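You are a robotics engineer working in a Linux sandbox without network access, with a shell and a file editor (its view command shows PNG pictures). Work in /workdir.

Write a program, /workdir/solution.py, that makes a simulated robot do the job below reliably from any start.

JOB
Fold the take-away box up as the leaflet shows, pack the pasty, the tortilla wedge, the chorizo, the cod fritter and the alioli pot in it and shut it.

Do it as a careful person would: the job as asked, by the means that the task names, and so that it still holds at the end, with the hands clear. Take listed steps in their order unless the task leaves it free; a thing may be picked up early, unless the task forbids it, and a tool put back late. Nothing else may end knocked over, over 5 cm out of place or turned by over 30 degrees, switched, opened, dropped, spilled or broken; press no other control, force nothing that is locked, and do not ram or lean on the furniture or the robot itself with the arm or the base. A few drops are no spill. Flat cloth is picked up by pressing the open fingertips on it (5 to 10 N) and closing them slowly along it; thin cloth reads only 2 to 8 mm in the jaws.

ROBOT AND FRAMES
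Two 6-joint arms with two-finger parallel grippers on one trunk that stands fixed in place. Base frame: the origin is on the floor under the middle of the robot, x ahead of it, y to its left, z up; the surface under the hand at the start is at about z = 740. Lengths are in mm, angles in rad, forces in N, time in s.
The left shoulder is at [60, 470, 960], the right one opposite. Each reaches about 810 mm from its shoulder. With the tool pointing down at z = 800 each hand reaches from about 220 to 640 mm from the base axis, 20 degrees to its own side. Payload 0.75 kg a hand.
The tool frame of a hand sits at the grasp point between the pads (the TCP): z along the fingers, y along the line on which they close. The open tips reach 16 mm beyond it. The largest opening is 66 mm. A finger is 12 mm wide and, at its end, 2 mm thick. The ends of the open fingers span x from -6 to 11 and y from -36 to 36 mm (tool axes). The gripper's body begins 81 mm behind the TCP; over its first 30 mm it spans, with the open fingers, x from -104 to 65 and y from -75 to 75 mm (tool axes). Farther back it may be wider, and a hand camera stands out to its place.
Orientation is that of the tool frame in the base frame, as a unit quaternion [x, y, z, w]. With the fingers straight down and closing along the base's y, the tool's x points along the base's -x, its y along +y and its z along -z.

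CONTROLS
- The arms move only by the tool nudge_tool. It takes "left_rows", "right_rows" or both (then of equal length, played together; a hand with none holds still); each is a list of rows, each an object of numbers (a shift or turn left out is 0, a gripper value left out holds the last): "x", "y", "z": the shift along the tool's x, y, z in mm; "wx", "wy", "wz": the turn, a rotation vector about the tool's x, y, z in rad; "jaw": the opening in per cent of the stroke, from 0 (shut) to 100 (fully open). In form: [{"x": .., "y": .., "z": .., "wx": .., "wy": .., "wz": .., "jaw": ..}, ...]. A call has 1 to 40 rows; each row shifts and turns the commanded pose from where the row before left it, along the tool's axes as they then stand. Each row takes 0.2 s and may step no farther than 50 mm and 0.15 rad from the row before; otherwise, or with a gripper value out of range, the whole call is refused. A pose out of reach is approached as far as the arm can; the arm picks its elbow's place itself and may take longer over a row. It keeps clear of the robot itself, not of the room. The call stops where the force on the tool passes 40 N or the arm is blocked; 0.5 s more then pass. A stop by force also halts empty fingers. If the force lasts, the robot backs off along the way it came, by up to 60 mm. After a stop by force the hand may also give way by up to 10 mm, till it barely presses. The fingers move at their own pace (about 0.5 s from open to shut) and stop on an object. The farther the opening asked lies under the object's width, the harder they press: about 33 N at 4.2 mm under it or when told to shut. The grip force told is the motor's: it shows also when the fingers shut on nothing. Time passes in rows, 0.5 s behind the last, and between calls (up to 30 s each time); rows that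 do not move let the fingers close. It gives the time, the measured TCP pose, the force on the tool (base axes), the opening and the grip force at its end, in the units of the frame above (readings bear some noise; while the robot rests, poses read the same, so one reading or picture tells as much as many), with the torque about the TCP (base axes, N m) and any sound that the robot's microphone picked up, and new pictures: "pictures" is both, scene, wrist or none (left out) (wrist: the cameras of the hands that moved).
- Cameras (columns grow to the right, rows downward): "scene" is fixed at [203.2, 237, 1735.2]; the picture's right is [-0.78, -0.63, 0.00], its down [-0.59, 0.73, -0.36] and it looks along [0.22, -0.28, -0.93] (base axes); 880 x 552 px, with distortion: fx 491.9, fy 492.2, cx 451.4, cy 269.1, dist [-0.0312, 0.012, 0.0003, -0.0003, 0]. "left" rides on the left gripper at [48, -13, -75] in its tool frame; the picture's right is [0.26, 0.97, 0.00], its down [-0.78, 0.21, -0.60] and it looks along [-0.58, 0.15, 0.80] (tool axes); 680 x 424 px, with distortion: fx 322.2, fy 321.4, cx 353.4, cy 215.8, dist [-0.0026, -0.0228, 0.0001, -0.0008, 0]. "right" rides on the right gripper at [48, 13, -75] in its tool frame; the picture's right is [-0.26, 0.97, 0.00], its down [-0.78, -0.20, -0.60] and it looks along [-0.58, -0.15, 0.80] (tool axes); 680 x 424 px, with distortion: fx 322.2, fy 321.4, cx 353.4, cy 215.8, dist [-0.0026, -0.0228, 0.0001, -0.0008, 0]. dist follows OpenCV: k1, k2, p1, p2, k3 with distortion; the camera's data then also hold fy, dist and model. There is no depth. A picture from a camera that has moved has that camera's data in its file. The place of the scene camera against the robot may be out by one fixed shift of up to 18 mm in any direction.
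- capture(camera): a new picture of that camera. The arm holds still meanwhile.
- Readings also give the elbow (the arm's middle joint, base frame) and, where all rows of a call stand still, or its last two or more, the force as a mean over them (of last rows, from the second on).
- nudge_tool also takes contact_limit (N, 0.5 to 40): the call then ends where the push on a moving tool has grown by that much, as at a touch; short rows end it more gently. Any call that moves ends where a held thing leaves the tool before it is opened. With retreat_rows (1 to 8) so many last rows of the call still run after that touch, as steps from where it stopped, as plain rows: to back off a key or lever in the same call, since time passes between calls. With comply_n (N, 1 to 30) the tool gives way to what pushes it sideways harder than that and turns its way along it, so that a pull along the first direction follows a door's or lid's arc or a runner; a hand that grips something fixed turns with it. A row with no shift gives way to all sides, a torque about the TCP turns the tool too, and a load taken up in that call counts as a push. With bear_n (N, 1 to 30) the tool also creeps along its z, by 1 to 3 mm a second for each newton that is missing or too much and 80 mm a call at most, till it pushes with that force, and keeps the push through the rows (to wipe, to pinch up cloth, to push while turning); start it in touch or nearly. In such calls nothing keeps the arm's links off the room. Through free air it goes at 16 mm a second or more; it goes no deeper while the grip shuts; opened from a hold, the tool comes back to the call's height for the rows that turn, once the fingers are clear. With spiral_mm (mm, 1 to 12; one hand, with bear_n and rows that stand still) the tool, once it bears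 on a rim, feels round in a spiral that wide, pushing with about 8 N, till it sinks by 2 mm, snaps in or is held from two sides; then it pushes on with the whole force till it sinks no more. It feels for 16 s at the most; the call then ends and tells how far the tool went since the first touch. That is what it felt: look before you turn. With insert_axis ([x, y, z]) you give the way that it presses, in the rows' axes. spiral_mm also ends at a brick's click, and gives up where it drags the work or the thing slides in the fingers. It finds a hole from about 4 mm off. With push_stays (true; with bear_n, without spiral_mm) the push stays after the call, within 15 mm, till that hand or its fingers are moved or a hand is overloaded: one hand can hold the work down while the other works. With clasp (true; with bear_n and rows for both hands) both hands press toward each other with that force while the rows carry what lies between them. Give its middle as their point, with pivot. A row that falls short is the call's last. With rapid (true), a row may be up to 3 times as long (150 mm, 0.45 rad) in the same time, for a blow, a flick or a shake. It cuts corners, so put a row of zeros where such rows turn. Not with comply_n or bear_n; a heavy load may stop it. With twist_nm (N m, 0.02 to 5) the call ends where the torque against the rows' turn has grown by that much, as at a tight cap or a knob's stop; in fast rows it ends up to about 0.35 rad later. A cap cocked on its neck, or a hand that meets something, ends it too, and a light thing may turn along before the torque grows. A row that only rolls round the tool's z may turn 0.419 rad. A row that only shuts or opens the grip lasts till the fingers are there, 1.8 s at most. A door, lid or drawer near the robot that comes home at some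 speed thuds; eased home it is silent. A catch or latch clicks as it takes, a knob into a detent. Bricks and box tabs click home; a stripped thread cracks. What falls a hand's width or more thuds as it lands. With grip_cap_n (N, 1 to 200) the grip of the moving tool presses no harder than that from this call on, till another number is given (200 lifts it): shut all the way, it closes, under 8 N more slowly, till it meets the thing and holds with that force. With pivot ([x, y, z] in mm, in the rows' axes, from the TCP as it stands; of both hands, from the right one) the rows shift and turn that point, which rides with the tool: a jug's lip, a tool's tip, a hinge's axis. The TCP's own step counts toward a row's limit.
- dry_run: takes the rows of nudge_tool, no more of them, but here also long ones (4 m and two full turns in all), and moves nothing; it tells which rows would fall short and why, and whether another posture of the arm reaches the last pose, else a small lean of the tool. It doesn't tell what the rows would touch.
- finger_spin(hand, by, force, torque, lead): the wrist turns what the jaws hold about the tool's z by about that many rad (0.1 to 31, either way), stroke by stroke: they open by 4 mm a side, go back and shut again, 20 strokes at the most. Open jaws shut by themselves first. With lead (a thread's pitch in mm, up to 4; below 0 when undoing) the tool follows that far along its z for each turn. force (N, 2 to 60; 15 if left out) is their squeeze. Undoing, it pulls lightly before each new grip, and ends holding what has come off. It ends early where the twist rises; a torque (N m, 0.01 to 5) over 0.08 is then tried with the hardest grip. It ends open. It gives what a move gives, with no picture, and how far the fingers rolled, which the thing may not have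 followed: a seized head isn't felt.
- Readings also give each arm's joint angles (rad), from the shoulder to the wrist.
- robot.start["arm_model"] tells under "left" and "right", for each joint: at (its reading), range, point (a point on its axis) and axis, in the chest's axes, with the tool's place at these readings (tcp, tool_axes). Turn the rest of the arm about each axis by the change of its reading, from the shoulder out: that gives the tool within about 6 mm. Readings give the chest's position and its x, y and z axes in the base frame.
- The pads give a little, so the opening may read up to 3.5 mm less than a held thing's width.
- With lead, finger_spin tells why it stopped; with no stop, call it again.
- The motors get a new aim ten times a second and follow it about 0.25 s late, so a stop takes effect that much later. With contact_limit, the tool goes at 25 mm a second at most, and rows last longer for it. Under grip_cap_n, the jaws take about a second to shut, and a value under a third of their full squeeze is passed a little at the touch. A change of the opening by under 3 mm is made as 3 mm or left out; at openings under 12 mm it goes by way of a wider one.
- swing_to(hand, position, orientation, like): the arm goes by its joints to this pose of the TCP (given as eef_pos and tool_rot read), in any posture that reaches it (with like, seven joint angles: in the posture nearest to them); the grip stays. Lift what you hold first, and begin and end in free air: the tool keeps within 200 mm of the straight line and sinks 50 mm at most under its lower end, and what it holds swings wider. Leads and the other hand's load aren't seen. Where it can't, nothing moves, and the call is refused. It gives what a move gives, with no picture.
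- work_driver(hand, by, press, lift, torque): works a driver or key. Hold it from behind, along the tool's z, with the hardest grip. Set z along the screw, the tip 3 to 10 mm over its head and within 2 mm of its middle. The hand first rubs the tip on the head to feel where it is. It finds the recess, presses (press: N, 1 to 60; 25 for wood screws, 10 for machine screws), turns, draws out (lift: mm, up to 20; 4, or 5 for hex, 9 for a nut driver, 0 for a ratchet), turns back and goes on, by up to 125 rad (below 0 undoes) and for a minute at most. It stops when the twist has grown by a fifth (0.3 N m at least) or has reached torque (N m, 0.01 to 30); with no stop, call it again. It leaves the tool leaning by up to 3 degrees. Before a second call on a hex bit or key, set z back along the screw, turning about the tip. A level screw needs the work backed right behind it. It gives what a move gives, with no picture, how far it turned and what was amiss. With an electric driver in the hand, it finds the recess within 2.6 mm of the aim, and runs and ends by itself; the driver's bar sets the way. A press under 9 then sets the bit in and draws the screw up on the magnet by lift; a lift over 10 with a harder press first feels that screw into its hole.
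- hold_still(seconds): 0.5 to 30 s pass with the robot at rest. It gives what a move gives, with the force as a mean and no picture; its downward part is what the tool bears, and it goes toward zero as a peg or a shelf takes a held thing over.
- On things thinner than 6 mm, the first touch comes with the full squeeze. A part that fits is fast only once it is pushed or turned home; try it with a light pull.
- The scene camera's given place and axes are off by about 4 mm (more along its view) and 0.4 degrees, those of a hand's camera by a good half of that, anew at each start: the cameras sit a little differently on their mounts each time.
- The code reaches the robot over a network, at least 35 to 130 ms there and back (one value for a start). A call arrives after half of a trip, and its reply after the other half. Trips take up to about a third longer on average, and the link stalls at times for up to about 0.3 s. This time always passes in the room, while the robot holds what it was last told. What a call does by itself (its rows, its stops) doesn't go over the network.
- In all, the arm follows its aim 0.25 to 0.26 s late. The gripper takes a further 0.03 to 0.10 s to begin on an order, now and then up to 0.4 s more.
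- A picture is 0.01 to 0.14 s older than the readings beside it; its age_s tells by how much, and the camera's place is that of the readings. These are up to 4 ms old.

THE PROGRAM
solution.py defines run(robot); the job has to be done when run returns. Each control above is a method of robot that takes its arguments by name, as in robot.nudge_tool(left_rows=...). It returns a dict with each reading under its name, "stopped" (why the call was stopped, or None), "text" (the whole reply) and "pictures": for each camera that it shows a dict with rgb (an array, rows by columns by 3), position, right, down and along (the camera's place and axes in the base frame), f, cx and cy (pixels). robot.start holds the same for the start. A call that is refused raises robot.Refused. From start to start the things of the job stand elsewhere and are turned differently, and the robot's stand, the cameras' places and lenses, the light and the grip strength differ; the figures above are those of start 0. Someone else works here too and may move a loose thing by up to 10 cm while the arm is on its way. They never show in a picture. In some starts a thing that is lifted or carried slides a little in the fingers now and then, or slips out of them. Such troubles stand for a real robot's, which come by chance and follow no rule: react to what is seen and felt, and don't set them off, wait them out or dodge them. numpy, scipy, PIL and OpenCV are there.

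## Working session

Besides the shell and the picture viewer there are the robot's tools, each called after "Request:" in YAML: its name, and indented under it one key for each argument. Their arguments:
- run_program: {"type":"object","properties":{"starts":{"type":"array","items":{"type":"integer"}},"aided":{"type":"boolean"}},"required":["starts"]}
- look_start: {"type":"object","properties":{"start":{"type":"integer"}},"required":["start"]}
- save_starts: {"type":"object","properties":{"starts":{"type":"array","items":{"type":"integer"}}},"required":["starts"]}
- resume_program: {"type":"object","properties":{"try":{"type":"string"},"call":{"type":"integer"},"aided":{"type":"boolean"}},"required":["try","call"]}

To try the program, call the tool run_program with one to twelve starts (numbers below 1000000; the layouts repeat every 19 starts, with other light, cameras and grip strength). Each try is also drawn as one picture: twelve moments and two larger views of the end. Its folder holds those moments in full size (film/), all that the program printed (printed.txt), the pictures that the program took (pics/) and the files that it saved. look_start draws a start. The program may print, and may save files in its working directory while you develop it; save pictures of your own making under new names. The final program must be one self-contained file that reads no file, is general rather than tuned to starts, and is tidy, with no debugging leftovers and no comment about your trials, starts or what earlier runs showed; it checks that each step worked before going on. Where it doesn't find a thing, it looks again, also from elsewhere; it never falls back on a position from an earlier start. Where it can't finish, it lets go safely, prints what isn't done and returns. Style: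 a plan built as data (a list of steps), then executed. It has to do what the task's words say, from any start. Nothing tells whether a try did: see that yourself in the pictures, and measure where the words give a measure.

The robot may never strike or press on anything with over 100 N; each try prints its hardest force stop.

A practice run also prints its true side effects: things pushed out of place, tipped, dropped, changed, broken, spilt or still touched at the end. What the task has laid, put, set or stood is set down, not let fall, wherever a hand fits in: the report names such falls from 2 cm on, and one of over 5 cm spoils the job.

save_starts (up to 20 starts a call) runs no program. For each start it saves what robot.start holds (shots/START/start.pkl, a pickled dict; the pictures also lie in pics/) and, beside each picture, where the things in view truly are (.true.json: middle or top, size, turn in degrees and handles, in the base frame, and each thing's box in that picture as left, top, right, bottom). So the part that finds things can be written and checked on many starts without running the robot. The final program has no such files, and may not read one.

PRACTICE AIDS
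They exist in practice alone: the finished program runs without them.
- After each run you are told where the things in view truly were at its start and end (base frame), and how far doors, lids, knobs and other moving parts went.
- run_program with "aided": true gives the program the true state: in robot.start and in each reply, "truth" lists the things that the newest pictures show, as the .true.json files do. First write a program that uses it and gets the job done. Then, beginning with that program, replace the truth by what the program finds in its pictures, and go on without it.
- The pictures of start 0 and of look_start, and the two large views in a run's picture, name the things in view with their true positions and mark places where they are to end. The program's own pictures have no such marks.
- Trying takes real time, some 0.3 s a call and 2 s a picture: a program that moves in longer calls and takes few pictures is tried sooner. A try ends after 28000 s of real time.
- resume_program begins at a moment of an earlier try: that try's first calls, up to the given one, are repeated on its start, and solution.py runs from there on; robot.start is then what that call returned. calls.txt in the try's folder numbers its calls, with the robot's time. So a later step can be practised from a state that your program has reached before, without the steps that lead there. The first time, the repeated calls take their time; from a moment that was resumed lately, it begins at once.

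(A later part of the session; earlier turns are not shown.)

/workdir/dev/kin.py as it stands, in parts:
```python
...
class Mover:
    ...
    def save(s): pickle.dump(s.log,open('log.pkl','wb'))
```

```bash
cd /workdir && cmp solution.py sol_final_c.py && echo same && wc -l solution.py && ls runs | tail -15 && ls runs/114_start403
```

```text
same
1826 solution.py
111_start320
112_start320
113_start320
114_start400
114_start401
114_start402
114_start403
114_start404
114_start405
114_start406
114_start407
114_start408
114_start409
114_start410
114_start411
calls.txt
film
film.png
pics
printed.txt
solution.py
```

View /workdir/runs/114_start403/film.png

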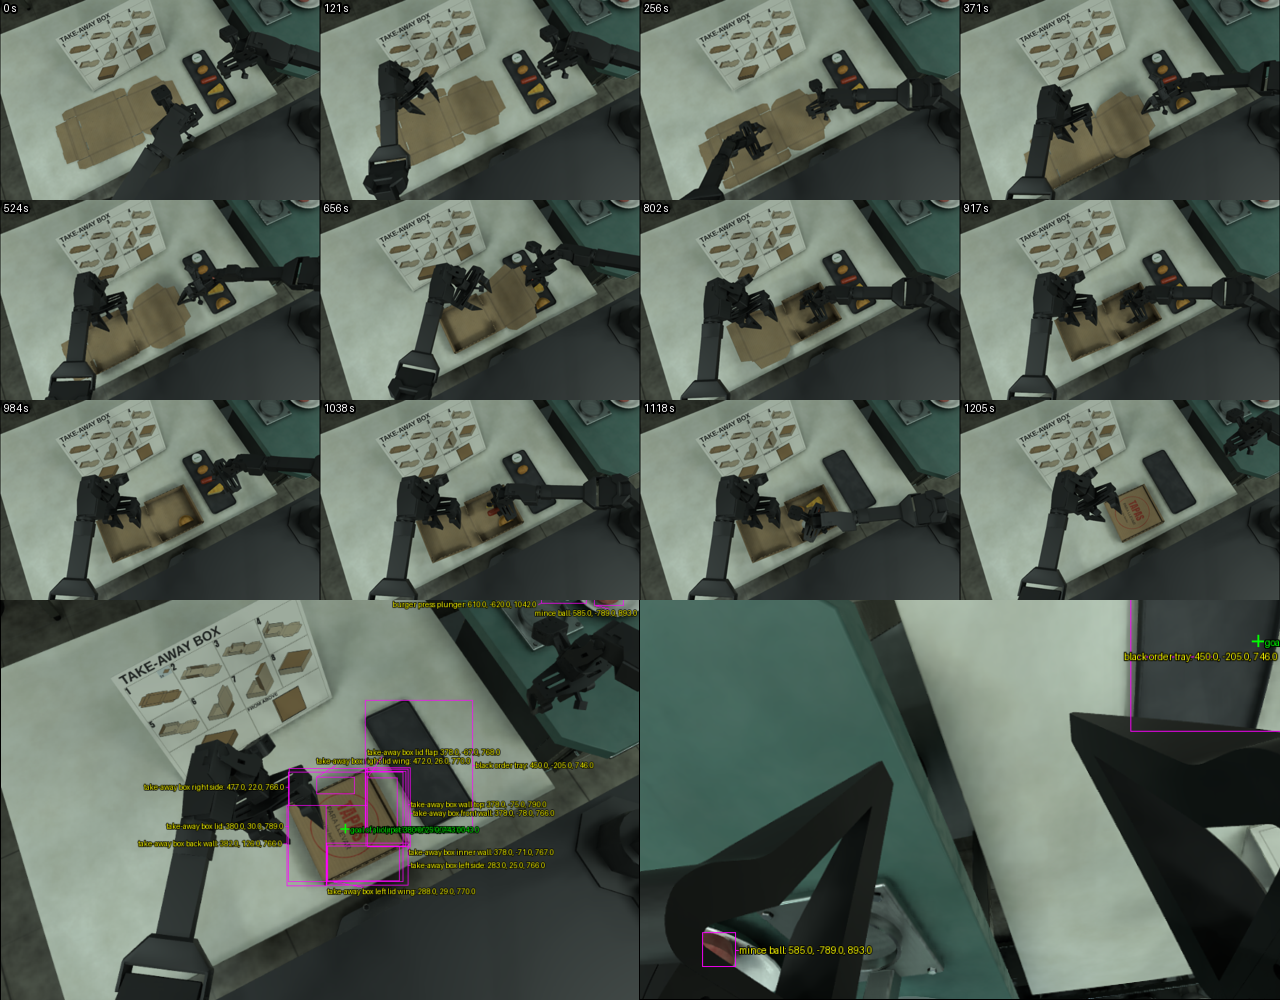

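```bash
cd /workdir; for s in 403 405 407 410 411; do echo == $s; cat runs/114_start$s/printed.txt | cut -c1-200; done; grep -n "no longer there" solution.py; cat dev/pack.py
```

```text
== 403
Trying to take hold of the flap: stopped in row 3 (left hand): the force on the tool passed its limit at 40 N (the readings are from after the stop); the commanded pose is now the measured one.
The box is folded, packed and shut.
== 405
Trying to pack the chorizo: the chorizo is no longer there.
The box is folded, packed and shut.
== 407
Trying to pack the alioli pot: the alioli pot is no longer there.
The box is folded, packed and shut.
== 410
Trying to pack the tortilla wedge: the tortilla wedge is no longer there.
The box is folded, packed and shut.
== 411
Trying to pack the cod fritter: the cod fritter is no longer there.
The box is folded, packed and shut.
1609:            raise Trouble(f"the {name} is no longer there")


# ---------------------------------------------------------------- packing

TRAY_FLOOR = TABLE + 4
LIFT = 58  # takes a food over the walls of the box


class Food(NamedTuple):
    length: float
    width: float
    hue: float  # from 0 for red to 1 for yellow
    widest: tuple  # the heights between which it has about its full outline
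    hold: float  # the height of the fingertips that take it
    slot: tuple  # its place on the floor of the box


POT = "alioli pot"
FOODS = {"pasty": Food(72, 39, 0.59, (3, 9), 2, (45, 35)),
         "tortilla wedge": Food(79, 40, 0.68, (19, 26), 5, (-44, 34)),
         "chorizo": Food(80, 27, 0.2, (8, 17), 5, (2, 12)),
         "cod fritter": Food(56, 41, 0.52, (10, 19), 5, (-43, -50)),
         POT: Food(49, 49, None, (31, 31), 12, (42, -51))}


class Spot(NamedTuple):
    """Where a food stands, and the bearing of its length in degrees."""
    point: np.ndarray
    bearing: float


def top_view(view, image, middle, reach, height):
    """The image laid out on a level plane, a millimetre to a cell."""
    span = np.arange(-reach, reach + 1.0)
    points = np.stack(np.meshgrid(span + middle[0], span + middle[1], [TRAY_FLOOR + height]), -1)[:, :, 0]
    return sample(image, view.project(points))


def find_pot(view, middle, reach):
    """The pot is known by the green word on its white lid."""
    green, light, kind = (top_view(view, image, middle, reach, FOODS[POT].widest[1])
                          for image in (view.colour[..., 1] - view.colour[..., 0], view.light, view.kind))
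    stroke = np.ones((13, 13), np.uint8)
    paper = cv2.morphologyEx(light, cv2.MORPH_CLOSE, stroke) + 0.05
    ink = np.maximum(cv2.morphologyEx(np.maximum(green, 0), cv2.MORPH_TOPHAT, stroke) / paper - 0.015, 0) * (light < 0.85 * paper)
    r = np.hypot(*np.mgrid[-29:30, -29:30])
    disc, ring, lid, beyond = (band / band.sum() for band in (r < 19, abs(r - 21) < 1.3, abs(r - 22.5) < 2, abs(r - 27) < 2))
    score = cv2.filter2D(ink, -1, disc - ring) * (cv2.filter2D((kind < -0.5).astype(np.float32), -1, ring) > 0.93)
    note('pot score %.4f' % score.max())
    if score.max() < 0.0015:
        return None
    rim = np.where(score > 0.7 * score.max(), cv2.filter2D(paper, -1, lid - beyond), -1)
    return Spot(vec(*(np.unravel_index(rim.argmax(), rim.shape)[::-1] + middle[:2] - reach), TRAY_FLOOR), 90)


def food_mask(view, name, middle, reach):
    """Where, on the level plane, the picture shows food at all the heights at which this one is widest."""
    coloured = ((view.tint > 0.2) & (cv2.GaussianBlur(view.colour[..., 0], (0, 0), 1.0) > 0.25)).astype(np.float32)
    return np.all([top_view(view, coloured, middle, reach, height) > 0.5 for height in FOODS[name].widest], 0)


def patches(mask, alike):
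    """The cells of each patch in the mask. Of one that is too large for a food, also its parts that are alike in hue."""
    mask = cv2.morphologyEx(mask.astype(np.uint8), cv2.MORPH_OPEN, np.ones((5, 5)))
    whole = cv2.connectedComponents(mask)[1]
    large = np.isin(whole, np.flatnonzero(np.bincount(whole.ravel()) > 2800)) & (whole > 0)
    depth = distance_transform_edt(binary_fill_holes(large & alike))
    cores = cv2.morphologyEx((depth > 9).astype(np.uint8), cv2.MORPH_OPEN, np.ones((3, 3)))
    parted = cv2.connectedComponents(cores)[1].astype(np.uint16)
    for level in np.repeat(np.arange(9, -1, -1), 7):  # the cores grow out again, so that they meet at the necks
        parted = np.where((parted == 0) & (depth > level), cv2.dilate(parted, np.ones((3, 3))), parted)
    found = [np.argwhere(labels == label)[:, ::-1] for labels in (whole, parted) for label in range(1, labels.max() + 1)]
    return [cells for cells in found if len(cells) >= 600]


def find_food(view, name, middle, reach, taken=()):
    """The spot of this food within reach of the middle, known by its colour and size, or None. Others stand where taken."""
    if name == POT:
        return find_pot(view, middle, reach)
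    red, green, blue = cv2.split(cv2.GaussianBlur(view.colour, (0, 0), 1.0))
    hues, tints = (top_view(view, image, middle, reach, FOODS[name].widest[1])
                   for image in ((green - blue) / np.maximum(red - blue, 0.05), view.tint))
    best, least = None, 14
    for cells in patches(food_mask(view, name, middle, reach), np.abs(hues - FOODS[name].hue) < 0.25):
        across, along = np.linalg.eigh(np.cov(cells.T))[1].T
        length, width, hue = np.ptp(cells @ along), np.ptp(cells @ across), np.median(hues[cells[:, 1], cells[:, 0]])
        dull = max(0.255 - np.median(tints[cells[:, 1], cells[:, 0]]), 0) / 0.011  # as card is
        costs = {other: ((length - food.length) / 5) ** 2 + ((width - food.width) / 4) ** 2 + ((hue - food.hue) / 0.06) ** 2
                 + dull ** 2 for other, food in FOODS.items() if other != POT}
        note('blob', round(length), round(width), round(hue, 2), min(costs, key=costs.get), round(min(costs.values())), end='; ')
        waist = cells[np.abs((cells - cells.mean(0)) @ along) < 5] @ across
        offset = along * (cells @ along).mean() + across * (waist.min() + waist.max()) / 2 - reach
        if any(np.linalg.norm(middle[:2] + offset - point[:2]) < 20 for point in taken):
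            continue
        if costs[name] < least and (min(costs, key=costs.get) == name or np.linalg.norm(offset) < 12):
            best = Spot(vec(*(middle[:2] + offset), TRAY_FLOOR), np.degrees(np.arctan2(along[1], along[0])) % 180)
            least = costs[name]
    return best


def seek(bench, names):
    """Looks for these foods with the right hand's camera: first where they were or beside the blank, then farther round."""
    known = [bench.foods[name].point for name in names if name in bench.foods]
    middle = np.mean(known, 0) if known else vec(bench.edge + 210, -240, TABLE)
    wanted = list(names)
    packed = [spot.point for name, spot in bench.foods.items() if name not in names and is_packed(bench.box, spot)]
    for shift in ((0, 0, 0), (60, -50, 0), (-60, 50, 0), (0, 150, 0), (0, 280, 0)):
        target = middle + shift
        bench.watch(bench.right, target, 310, 180, 74)
        view = bench.views(bench.right)[0]
        for name in list(wanted):
            spot = find_food(view, name, target, 210, packed)
            if spot:
                bench.foods[name] = spot; tell(name, spot)
                wanted.remove(name)
        if not wanted:
            return
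    raise Trouble(f"the {wanted[0]} is not to be seen")


def find_tray(bench):
    seek(bench, list(FOODS))
    bench.tray = np.median([spot.point[1] for spot in bench.foods.values()]) + 68
    park(bench, bench.right)


def slot_of(box, name):
    return Spot(box.place((*FOODS[name].slot, CARD)), (box.yaw + 90) % 180)


def is_packed(box, spot):
    return np.abs((spot.point - box.p) @ box.R)[:2].max() < 80


class Style(NamedTuple):
    """How a food is held: the jaws one way round or the other, leaning along it, and turned at the tray and at the box."""
    flip: float
    lean: float
    turns: tuple

    def pose(self, spots, share, height, gap=None):
        """The fingertips across the food, so high above its foot, when it has come this share of the way."""
        point = (1 - share) * spots[0].point + share * spots[1].point
        bearing = np.interp(share, (0, 1), [spot.bearing + more for spot, more in zip(spots, self.turns)])
        return Pose(point + height * EZ, hand(bearing - 90 + self.flip, self.lean, bearing), gap=gap)


def best_style(bench, name, spots):
    """The way to hold this food that suits the arm best, all along from the one spot to the other, or None."""
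    arm, food, walls = bench.right, FOODS[name], bench.box.distances(but="floor")

    def merit(style):
        carried = [style.pose(spots, share, food.hold + LIFT) for share in np.linspace(0, 1, 9)]
        ends = [style.pose(spots, share, food.hold) for share in (0, 1)]
        ease = min(bench.ease(arm, ends[:1] + carried + ends[1:]), 1)
        for pose in ends if ease > -np.inf else ():
            points, sizes = arm.balls(arm.posture(pose), food.width + 6)
            ease = min(ease, 0.7 + (walls(points) - sizes).min() / 12)
        return ease - style.lean / 100

    turns = itertools.product((-90, -75, -105), (0, 20, 45, -20, -45, -90)) if name == POT else ((0, 0), (180, 0), (-180, 0))
    style = max(itertools.starmap(Style, itertools.product((0, 180), (0, 10, 18, 25, 32), turns)), key=merit); note(style, merit(style))
    return style if merit(style) > (0.3 if is_packed(bench.box, spots[0]) else -0.5) else None


def pack(bench, name):
    """Takes one food with a light grip and sets it down in its place in the box."""
    arm, food = bench.right, FOODS[name]
    put_back(bench)
    seek(bench, [name])
    spots = [bench.foods[name], slot_of(bench.box, name)]
    style, low, high = best_style(bench, name, spots), food.hold - 1.5 * bench.grasps[name], food.hold + LIFT
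    if is_packed(bench.box, spots[0]) and (style is None or np.linalg.norm(spots[0].point - spots[1].point) < 18):
        return  # it has slipped into the box, and is best left where it lies

    def at(share, height, gap=None):
        if style is None:
            raise Trouble(f"the {name} is out of reach")
        return style.pose(spots, share, height, gap)

    def overlooking(share, height=high + 5, gap=OPEN):
        return at(share, height, gap)._replace(local=fingertip(0, 0) - 15 * EX)

    bench.travel(arm, overlooking(0), bench.box)
    spots[1] = slot_of(bench.look(), name)
    if is_astray(bench):
        raise Trouble("the box has been moved")
    for _ in range(3):
        before, seen = spots[0], find_food(bench.views(arm)[0], name, spots[0].point, 90)
        if seen is None:
            raise Trouble(f"the {name} is no longer there")
        turned = (seen.bearing - before.bearing + 90) % 180 - 90
        spots[0] = bench.foods[name] = Spot(seen.point, before.bearing + turned); tell(name, seen)
        if np.linalg.norm(seen.point - before.point) < 8:
            break
        style = best_style(bench, name, spots)
        bench.travel(arm, overlooking(0), bench.box)
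    bench.line(arm, [overlooking(0, FOOD_TOP - TRAY_FLOOR + 7, min(food.width + 13, OPEN))], step=10)
    seen = find_food(bench.views(arm)[0], name, spots[0].point, 50); note('  close', name, seen and seen.point - spots[0].point)
    if seen is None or np.linalg.norm(seen.point - spots[0].point) > 10:  # a fingertip would come down on it
        raise Trouble(f"the {name} is no longer under the hand")
    bench.line(arm, [at(0, low + 10)], step=10)
    bench.line(arm, [at(0, low)] * 2, step=4); say('down', arm)
    bench.line(arm, [at(0, low, 0)] * 10, grip_cap_n=4); say('shut', arm)
    bench.grasps[name] += 1
    held = arm.gap
    if not 0.45 * food.width < held < food.width + 6:
        raise Trouble(f"the {name} is not in the hand")
    bench.way_down = [at(0, high), at(0, low)]
    bench.line(arm, [at(0, high)], step=10); say('lifted', arm)
    bench.line(arm, [at(share, high) for share in np.linspace(0, 1, 9)[1:]], step=15); say('over', arm)
    bench.check_stayed(bench.views(bench.left, "both"))
    if arm.gap < 0.4 * food.width:
        raise Trouble(f"the {name} has left the hand")
    bench.foods[name], bench.way_down = spots[1], []
    bench.line(arm, [at(1, low + 10)], step=10, loose=True)
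    bench.line(arm, [at(1, low + 1)] * 2, step=3, loose=True); say('set', arm)
    bench.line(arm, [at(1, low + 1, arm.gap + 12)] * 4 + [at(1, high), overlooking(1)], step=10, grip_cap_n=200); say('free', arm)
    view = bench.views(arm)[0]
    seen = find_food(view, name, spots[1].point, 90)
    if seen and is_packed(bench.box, seen):
        bench.foods[name] = seen; tell(name, seen)
    elif name == POT or food_mask(view, name, spots[1].point, 6).mean() < 0.6:
        raise Trouble(f"the {name} is not to be seen in the box")
```

```bash
cd /workdir && ls runs/114_start405/film; python3 - <<'E'
from PIL import Image, ImageDraw
import glob
W=Image.new('RGB',(4*440,3*276))
for i,s in enumerate(range(400,412)):
    im=Image.open(f'runs/114_start{s}/film.png').convert('RGB')
    fs=sorted(glob.glob(f'runs/114_start{s}/film/*'))
    fs=[f for f in fs if f.endswith(('png','jpg'))]
    t=Image.open(fs[11]).convert('RGB').resize((440,276))
    ImageDraw.Draw(t).text((4,4),str(s),fill=(255,255,0))
    W.paste(t,((i%4)*440,(i//4)*276))
W.save('/tmp/ends114.png')
E
```

```text
00_0s.png
01_112s.png
02_213s.png
03_383s.png
04_498s.png
05_657s.png
06_759s.png
07_915s.png
08_977s.png
09_1045s.png
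10_1103s.png
11_1189s.png
```

View /tmp/ends114.png

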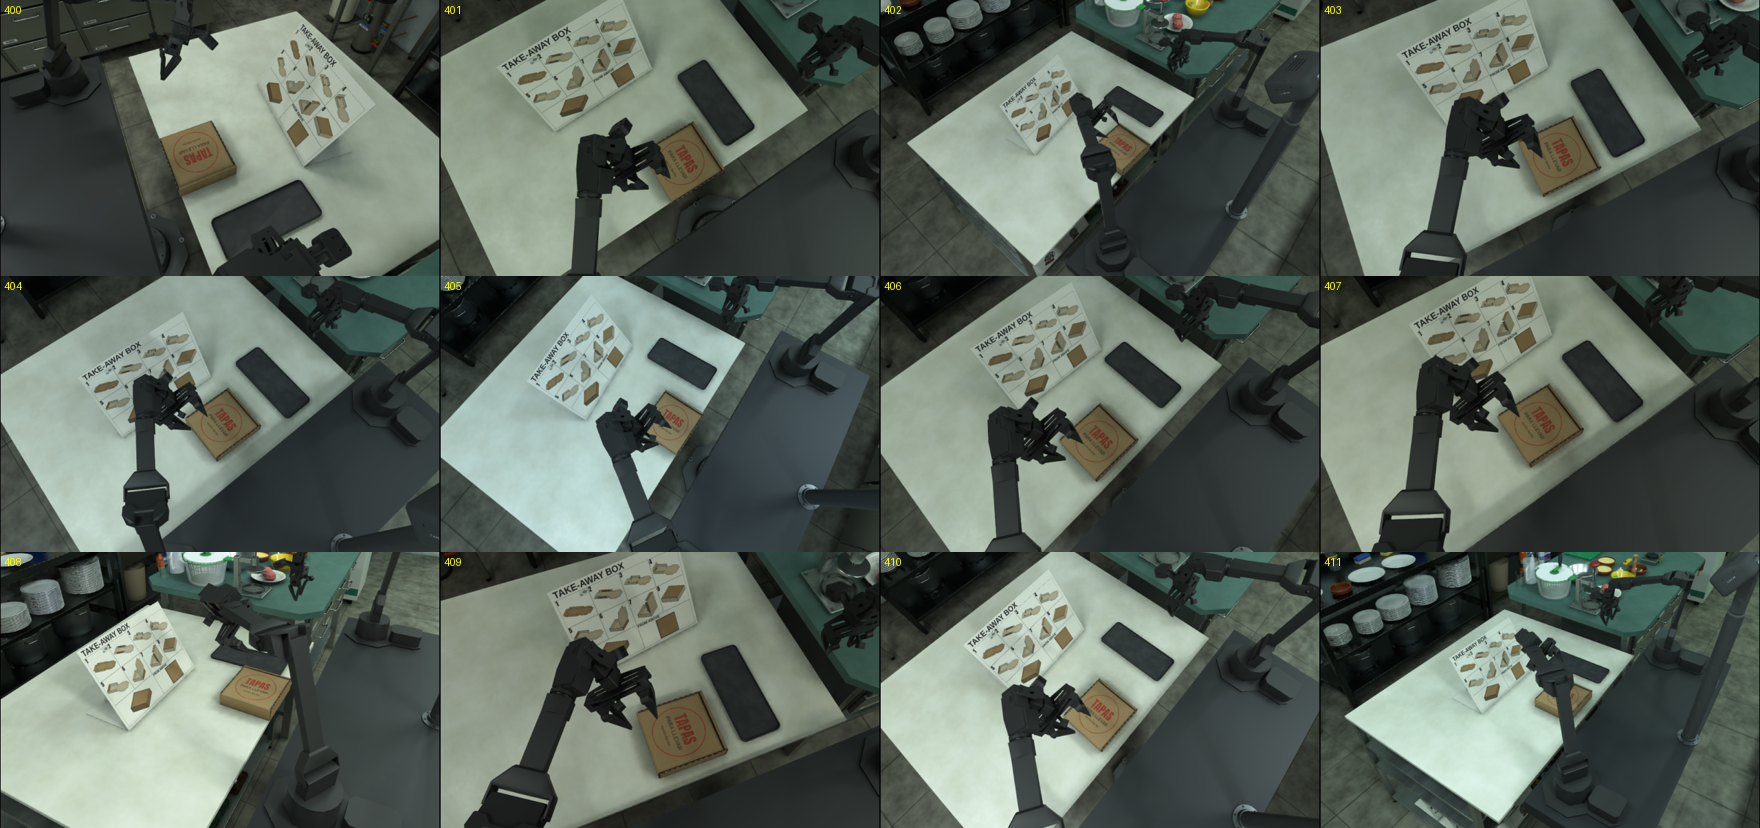

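```bash
cd /workdir && ls runs/114_start405/pics | grep png | tail -60 | tr '\n' ' '; echo; grep -n "right" runs/114_start405/calls.txt | tail -5 | cut -c1-250; cat dev/plan.py; grep -n "def put_back" -A40 dev/*.py | head -80
```

```text
295_scene.png 304_left.png 304_scene.png 316_left.png 316_scene.png 318_left.png 318_scene.png 327_left.png 327_scene.png 332_left.png 332_scene.png 334_right.png 337_left.png 337_scene.png 338_right.png 340_right.png 346_left.png 346_scene.png 350_right.png 352_right.png 355_left.png 355_scene.png 356_right.png 358_right.png 364_left.png 364_scene.png 368_right.png 370_right.png 373_left.png 373_scene.png 374_right.png 387_left.png 387_scene.png 389_right.png 392_left.png 392_scene.png 393_right.png 395_right.png 401_left.png 401_scene.png 405_right.png 407_right.png 410_left.png 410_scene.png 411_right.png 413_right.png 419_left.png 419_scene.png 423_right.png 425_right.png 428_left.png 428_scene.png 429_right.png 431_right.png 437_left.png 437_scene.png 441_right.png 443_scene.png 474_left.png 474_scene.png 


# ---------------------------------------------------------------- the plan

class Step(NamedTuple):
    """What to do, with what, and between which angles the creases then have to be seen."""
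    name: str
    do: Callable
    given: tuple = ()
    folds: dict = {}


def ear_step(where, end):
    panel, x, y = f"{where} {end} ear", 1 if where == "far" else -1, 1 if end == "front" else -1
    return Step(f"fold in the {panel}", fold_ear, (panel, x, y), {panel: (70, 110)})


def wing_steps(wing, sign):
    return [Step(f"fold the {wing}", fold_wing, (wing, sign), {wing: (58, 110)}),
            Step(f"press the crease of the {wing}", nip_wing, (wing, sign), {wing: (84, 110)})]


PLAN = [
    Step("find the blank", find_blank),
    Step("gauge the left arm", gauge, ("left", (130, -230), 12)),
    Step("gauge the right arm", gauge, ("right", (-170, -370), 10)),
    Step("find the food", find_tray),
    Step("take hold of the flap", hold_flap),
    Step("fold up the near side", fold_side, (Grip("near side", (-123, 0), 15, 1), (425, 320), 144.5), {"near side": (74, 100)}),
    Step("fold up the far side", fold_side, (Grip("far side", (124, 40), 205, 1), (350, 335), -96.5), {"far side": (74, 100)}),
    ear_step("far", "back"), ear_step("far", "front"), ear_step("near", "front"), ear_step("near", "back"),
    Step("crease the front wall", crease_front, (), {"front": (15, 60), "rim": (50, 100)}),
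    Step("roll the front wall over the ears", roll_over, (), {"front": (82, 100), "near side": (74, 100), "far side": (74, 100)}),
    Step("click the tabs into their slots", latch, (), {"front": (85, 95)}),
    Step("fold up the back wall", raise_back, (), {"back": (10, 45), "lid": (10, 45)}),
    Step("turn the box toward the food", turn_round),
    *wing_steps("near wing", -1), *wing_steps("far wing", 1),
    Step("fold the flap", fold_flap, (), {"flap": (65, 95)}),
    Step("draw the box near", draw_near),
    *(Step(f"pack the {name}", pack, (name,)) for name in FOODS),
    Step("shut the box", shut, (), {"back": (82, 97), "lid": (84, 100), "flap": (70, 110)}),
]


def let_go(bench, arm):
    """Opens the hand and draws it back as far as it will go."""
    with suppress(Trouble):
        bench.anchor(arm)
    here = Pose(*arm.pose(), np.zeros(3), min(arm.gap + 25, OPEN))
    for back, up in ((0, 0), (0, 0), (20, 0), (45, 15), (60, 40)):
        with suppress(Trouble):
            bench.line(arm, [here.drawn_back(back).raised(up)] * 2, step=12, loose=True, grip_cap_n=200)


def back_off(bench, keep_flap):
    """Frees the hands after a mishap; the right one first sets down what it holds."""
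    let_go(bench, bench.left)
    if bench.way_down and bench.right.gap > 0.8:
        with suppress(Trouble):
            bench.line(bench.right, bench.way_down, step=12, loose=True)
    if not (keep_flap and has_card(bench.right)):
        bench.way_down = []
        let_go(bench, bench.right)


def attempt(bench, step):
    """Does a step and checks it, and tries again after a mishap. Gives the last trouble, or None."""
    trouble = None
    for _ in range(4):
        try:
            if trouble:
                back_off(bench, keep_flap=True)
                if bench.box:
                    bench.look(*step.folds)
            step.do(bench, *step.given)
            folds = bench.look(*step.folds).folds if step.folds else {}
            for panel, (least, most) in step.folds.items():
                if not least <= folds[panel] <= most:
                    raise Trouble(f"the {panel} stands at {folds[panel]:.0f} degrees")
            return None
        except (Trouble, ValueError) as error:  # a ValueError comes of a picture with nothing to measure
            trouble = str(error); note('TROUBLE', trouble)
            print(f"Trying to {step.name}: {trouble}.")
    return trouble


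def run(robot):
    bench = Bench(robot)
    for number, step in enumerate(PLAN):
        trouble = attempt(bench, step)
        if trouble:
            back_off(bench, keep_flap=False)
            print(f"Gave up, as {trouble}. Not done: {', '.join(left.name for left in PLAN[number:])}.")
            return
    print("The box is folded, packed and shut.")
dev/lid.py:71:def put_back(bench):
dev/lid.py-72-    """Takes the open box to its place for packing again, if it has been moved from there."""
dev/lid.py-73-    if is_astray(bench) and bench.box.folds["back"] < 35:
dev/lid.py-74-        box, goal = bench.box, lid_place(bench, 376)
dev/lid.py-75-        park(bench, bench.right)
dev/lid.py-76-        take_by_side(bench, [box.lying(*place) for place in np.linspace((*box.p[:2], box.yaw % 360), (*goal.p[:2], 180), 8)])
dev/lid.py-77-        bench.look()
dev/lid.py-78-
dev/lid.py-79-
dev/lid.py-80-def slanted(panel, edge, bearing, inner):
dev/lid.py-81-    """A grip that comes over this point of a panel's edge."""
dev/lid.py-82-    return Grip(panel, tuple(vec(*edge) + 23 * (rz(rad(bearing)) @ EX)[:2]), bearing, inner)
dev/lid.py-83-
dev/lid.py-84-
dev/lid.py-85-def fold_on_lid(bench, choices):
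dev/lid.py-86-    """Folds a wing or the flap by the grip and to the angle, of those given, that suit the left arm best."""
dev/lid.py-87-    arm = bench.left
dev/lid.py-88-    pin(bench, bench.right)
dev/lid.py-89-    box = bench.look()
dev/lid.py-90-
dev/lid.py-91-    def merit(choice):
dev/lid.py-92-        grip, top = choice
dev/lid.py-93-        poses = [grip.pose(box, back=45)] + [grip.pose(box.folded({grip.panel: a})) for a in steps(0, top, by=10)]
dev/lid.py-94-        return min(bench.ease(arm, poses), 1) + top / 25
dev/lid.py-95-
dev/lid.py-96-    grip, top = max(choices, key=merit); note('ease %.1f' % (merit((grip, top)) - top / 25), grip, top)
dev/lid.py-97-    first, rest = box.folds.get(grip.panel, 0), 0.55 * top
dev/lid.py-98-
dev/lid.py-99-    def at(angle, **options):
dev/lid.py-100-        return grip.pose(box.folded({grip.panel: angle}), **options)
dev/lid.py-101-
dev/lid.py-102-    bench.travel(arm, at(first, back=45, gap=50), box)
dev/lid.py-103-    bench.line(arm, [at(first)], step=15)
dev/lid.py-104-    bench.line(arm, [at(first, gap=0)] * 3); say('shut')
dev/lid.py-105-    check_grip(arm, grip.panel)
dev/lid.py-106-    bench.line(arm, [at(a) for a in steps(first, top)], step=30); say('over')
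dev/lid.py-107-    bench.call("hold_still", seconds=3)
dev/lid.py-108-    bench.line(arm, [at(a) for a in steps(top, rest + 8, by=6)] + [at(rest + 4, gap=30), at(rest), at(rest, back=50)],
dev/lid.py-109-               step=30, loose=True); say('free')
dev/lid.py-110-    bench.box = box.folded({grip.panel: rest})
dev/lid.py-111-
```

```bash
cd /workdir && sed -n 372,396p runs/114_start405/calls.txt | cut -c1-170; python3 - <<'E'
import glob,re,os
for s in (405,407,410,411):
    fs=sorted(glob.glob(f'runs/114_start{s}/pics/*_right.png'))
    print(s,[os.path.basename(f)[:3] for f in fs if int(os.path.basename(f)[:3])>325])
E
```

```text
372 1043.4 s nudge_tool
373 1044.3 s nudge_tool
374 1045.1 s nudge_tool
375 1046.1 s nudge_tool
376 1047.4 s nudge_tool
377 1048.2 s nudge_tool
378 1049.7 s nudge_tool
379 1051.1 s nudge_tool
380 1054.7 s nudge_tool
381 1056.5 s nudge_tool
382 1062.0 s nudge_tool
383 1062.8 s nudge_tool
384 1064.5 s nudge_tool
385 1066.0 s nudge_tool
386 1069.2 s nudge_tool
387 1070.0 s nudge_tool
388 1076.3 s nudge_tool
389 1077.1 s nudge_tool
390 1081.5 s nudge_tool
391 1082.4 s nudge_tool
392 1083.2 s nudge_tool
393 1084.2 s nudge_tool
394 1085.7 s nudge_tool
395 1086.5 s nudge_tool
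396 1087.6 s nudge_tool
405 ['334', '338', '340', '350', '352', '356', '358', '368', '370', '374', '389', '393', '395', '405', '407', '411', '413', '423', '425', '429', '431', '441']
407 ['326', '330', '332', '342', '344', '348', '350', '360', '362', '366', '368', '378', '380', '384', '386', '396', '398', '402', '416', '420', '422', '432']
410 ['343', '347', '349', '359', '361', '365', '380', '384', '386', '396', '398', '402', '404', '414', '416', '420', '422', '432', '434', '439', '441', '451']
411 ['338', '342', '344', '354', '356', '360', '362', '372', '374', '378', '380', '390', '392', '396', '410', '414', '416', '426', '428', '433', '435', '445']
```

```bash
cd /workdir && python3 - <<'E'
from PIL import Image, ImageDraw
rows={405:('370','374','389','393'),407:('398','402','416','420'),410:('361','365','380','384'),411:('392','396','410','414')}
W=Image.new('RGB',(4*476,4*297))
for j,(s,ns) in enumerate(rows.items()):
    for i,n in enumerate(ns):
        t=Image.open(f'runs/114_start{s}/pics/{n}_right.png').convert('RGB').resize((476,297))
        ImageDraw.Draw(t).text((4,4),f'{s} {n}',fill=(255,255,0))
        W.paste(t,(i*476,j*297))
W.save('/tmp/gone.png')
E
```

```text
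(no output)
```

View /tmp/gone.png

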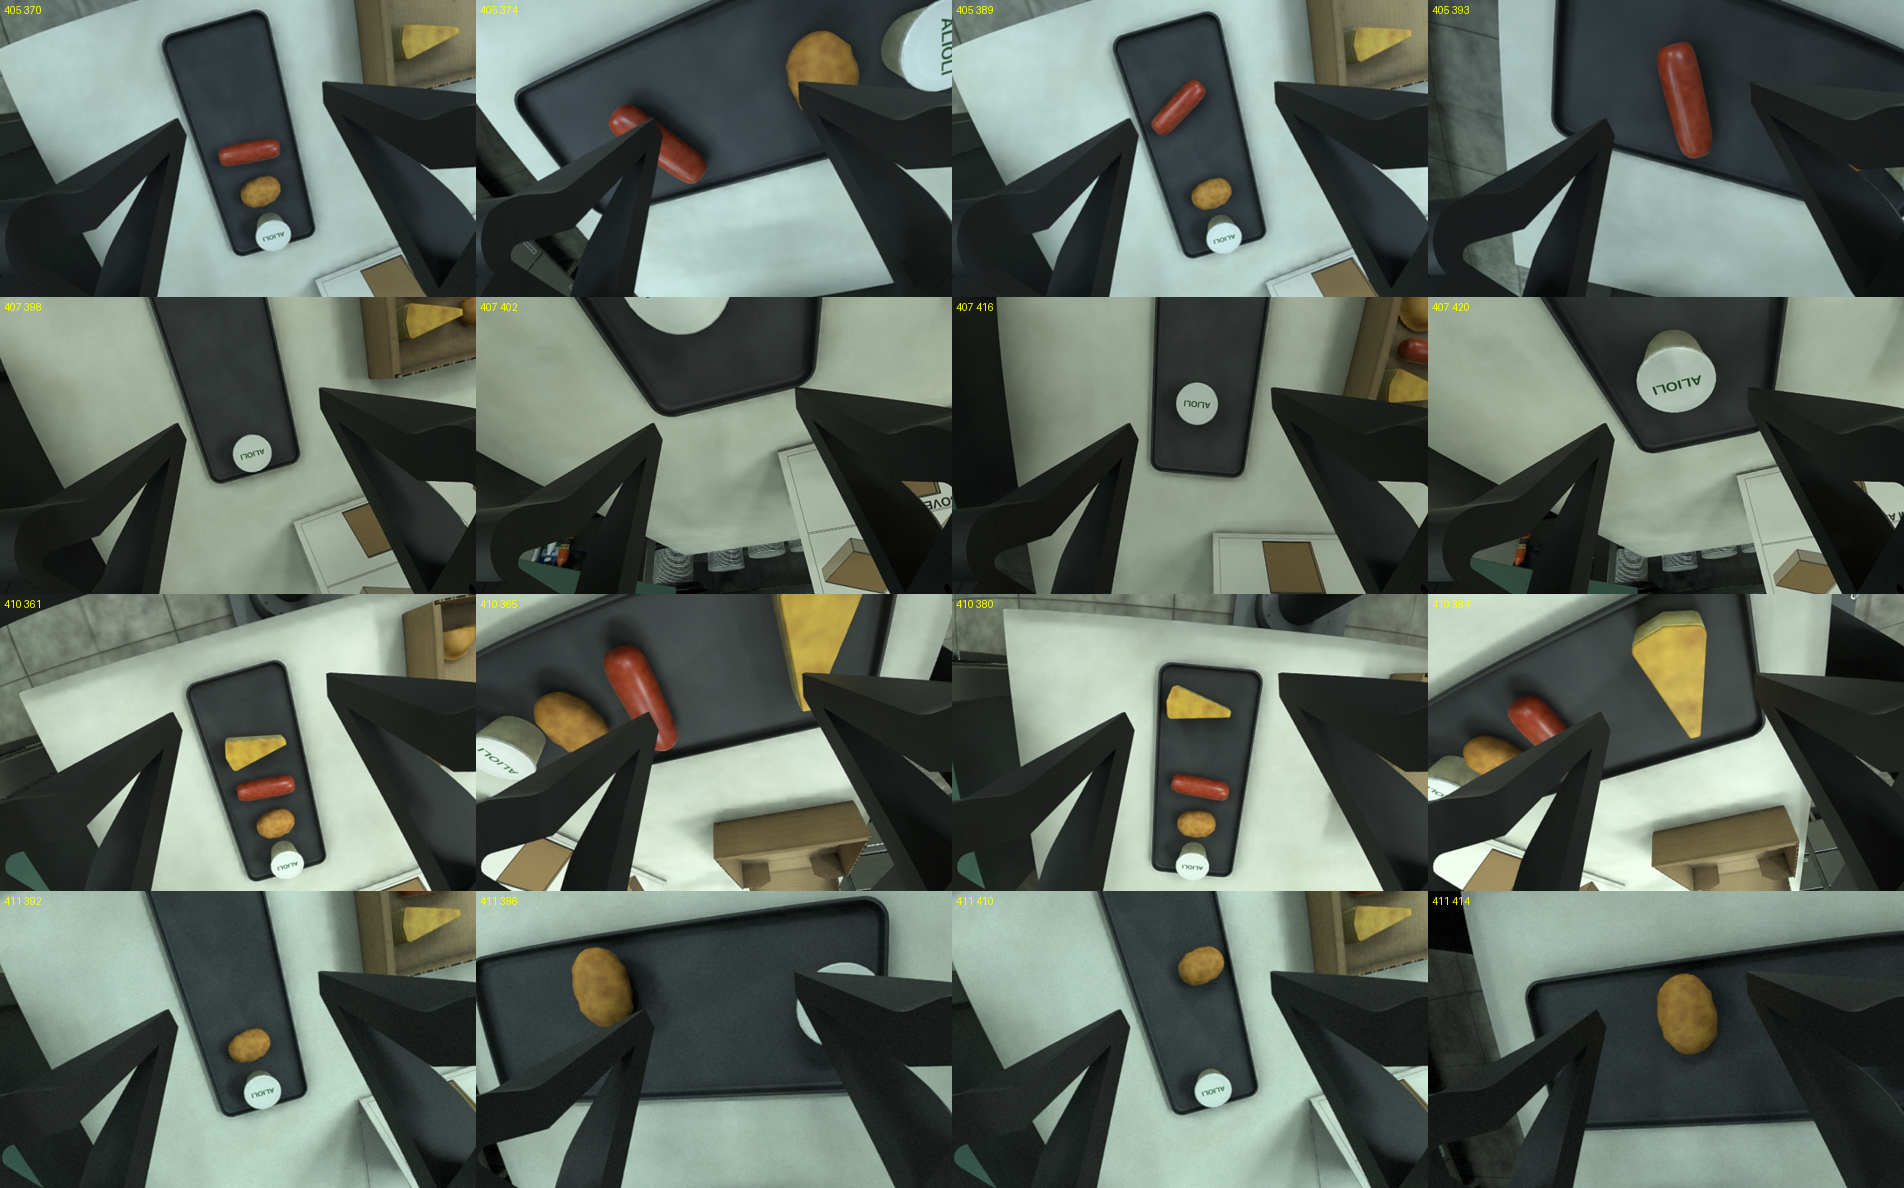

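```bash
cd /workdir; python3 - <<'E'
from PIL import Image, ImageDraw
import glob
W=Image.new('RGB',(4*440,3*276))
for i,s in enumerate(range(400,412)):
    f=sorted(glob.glob(f'runs/114_start{s}/pics/*_right.png'))[-1]
    t=Image.open(f).convert('RGB').resize((440,276))
    ImageDraw.Draw(t).text((4,4),str(s),fill=(255,255,0))
    W.paste(t,((i%4)*440,(i//4)*276))
W.save('/tmp/packed114.png')
E
grep -n -i -E "open\(|truth|pickle|imwrite|note\(|say\(|tell\(|trial|run [0-9]|start [0-9]|debug|TODO" solution.py | head; head -24 solution.py
```

```text
"""Folds the take-away box, packs the five foods in it and shuts it.

A model of the blank, with an angle for each crease, is fitted to the pictures before and after each fold. The same
fit first tells how each arm truly stands against its readings. PLAN, at the end, lists the steps; each is checked,
and tried again where it has not worked.
"""
import copy
import itertools
import re
from collections import Counter
from contextlib import suppress
from typing import Callable, NamedTuple

import cv2
import numpy as np
from scipy.ndimage import binary_fill_holes, distance_transform_edt, map_coordinates
from scipy.spatial.transform import Rotation

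# ---------------------------------------------------------------- geometry

EX, EY, EZ = np.eye(3)
TABLE = 740.0
rad = np.radians
```

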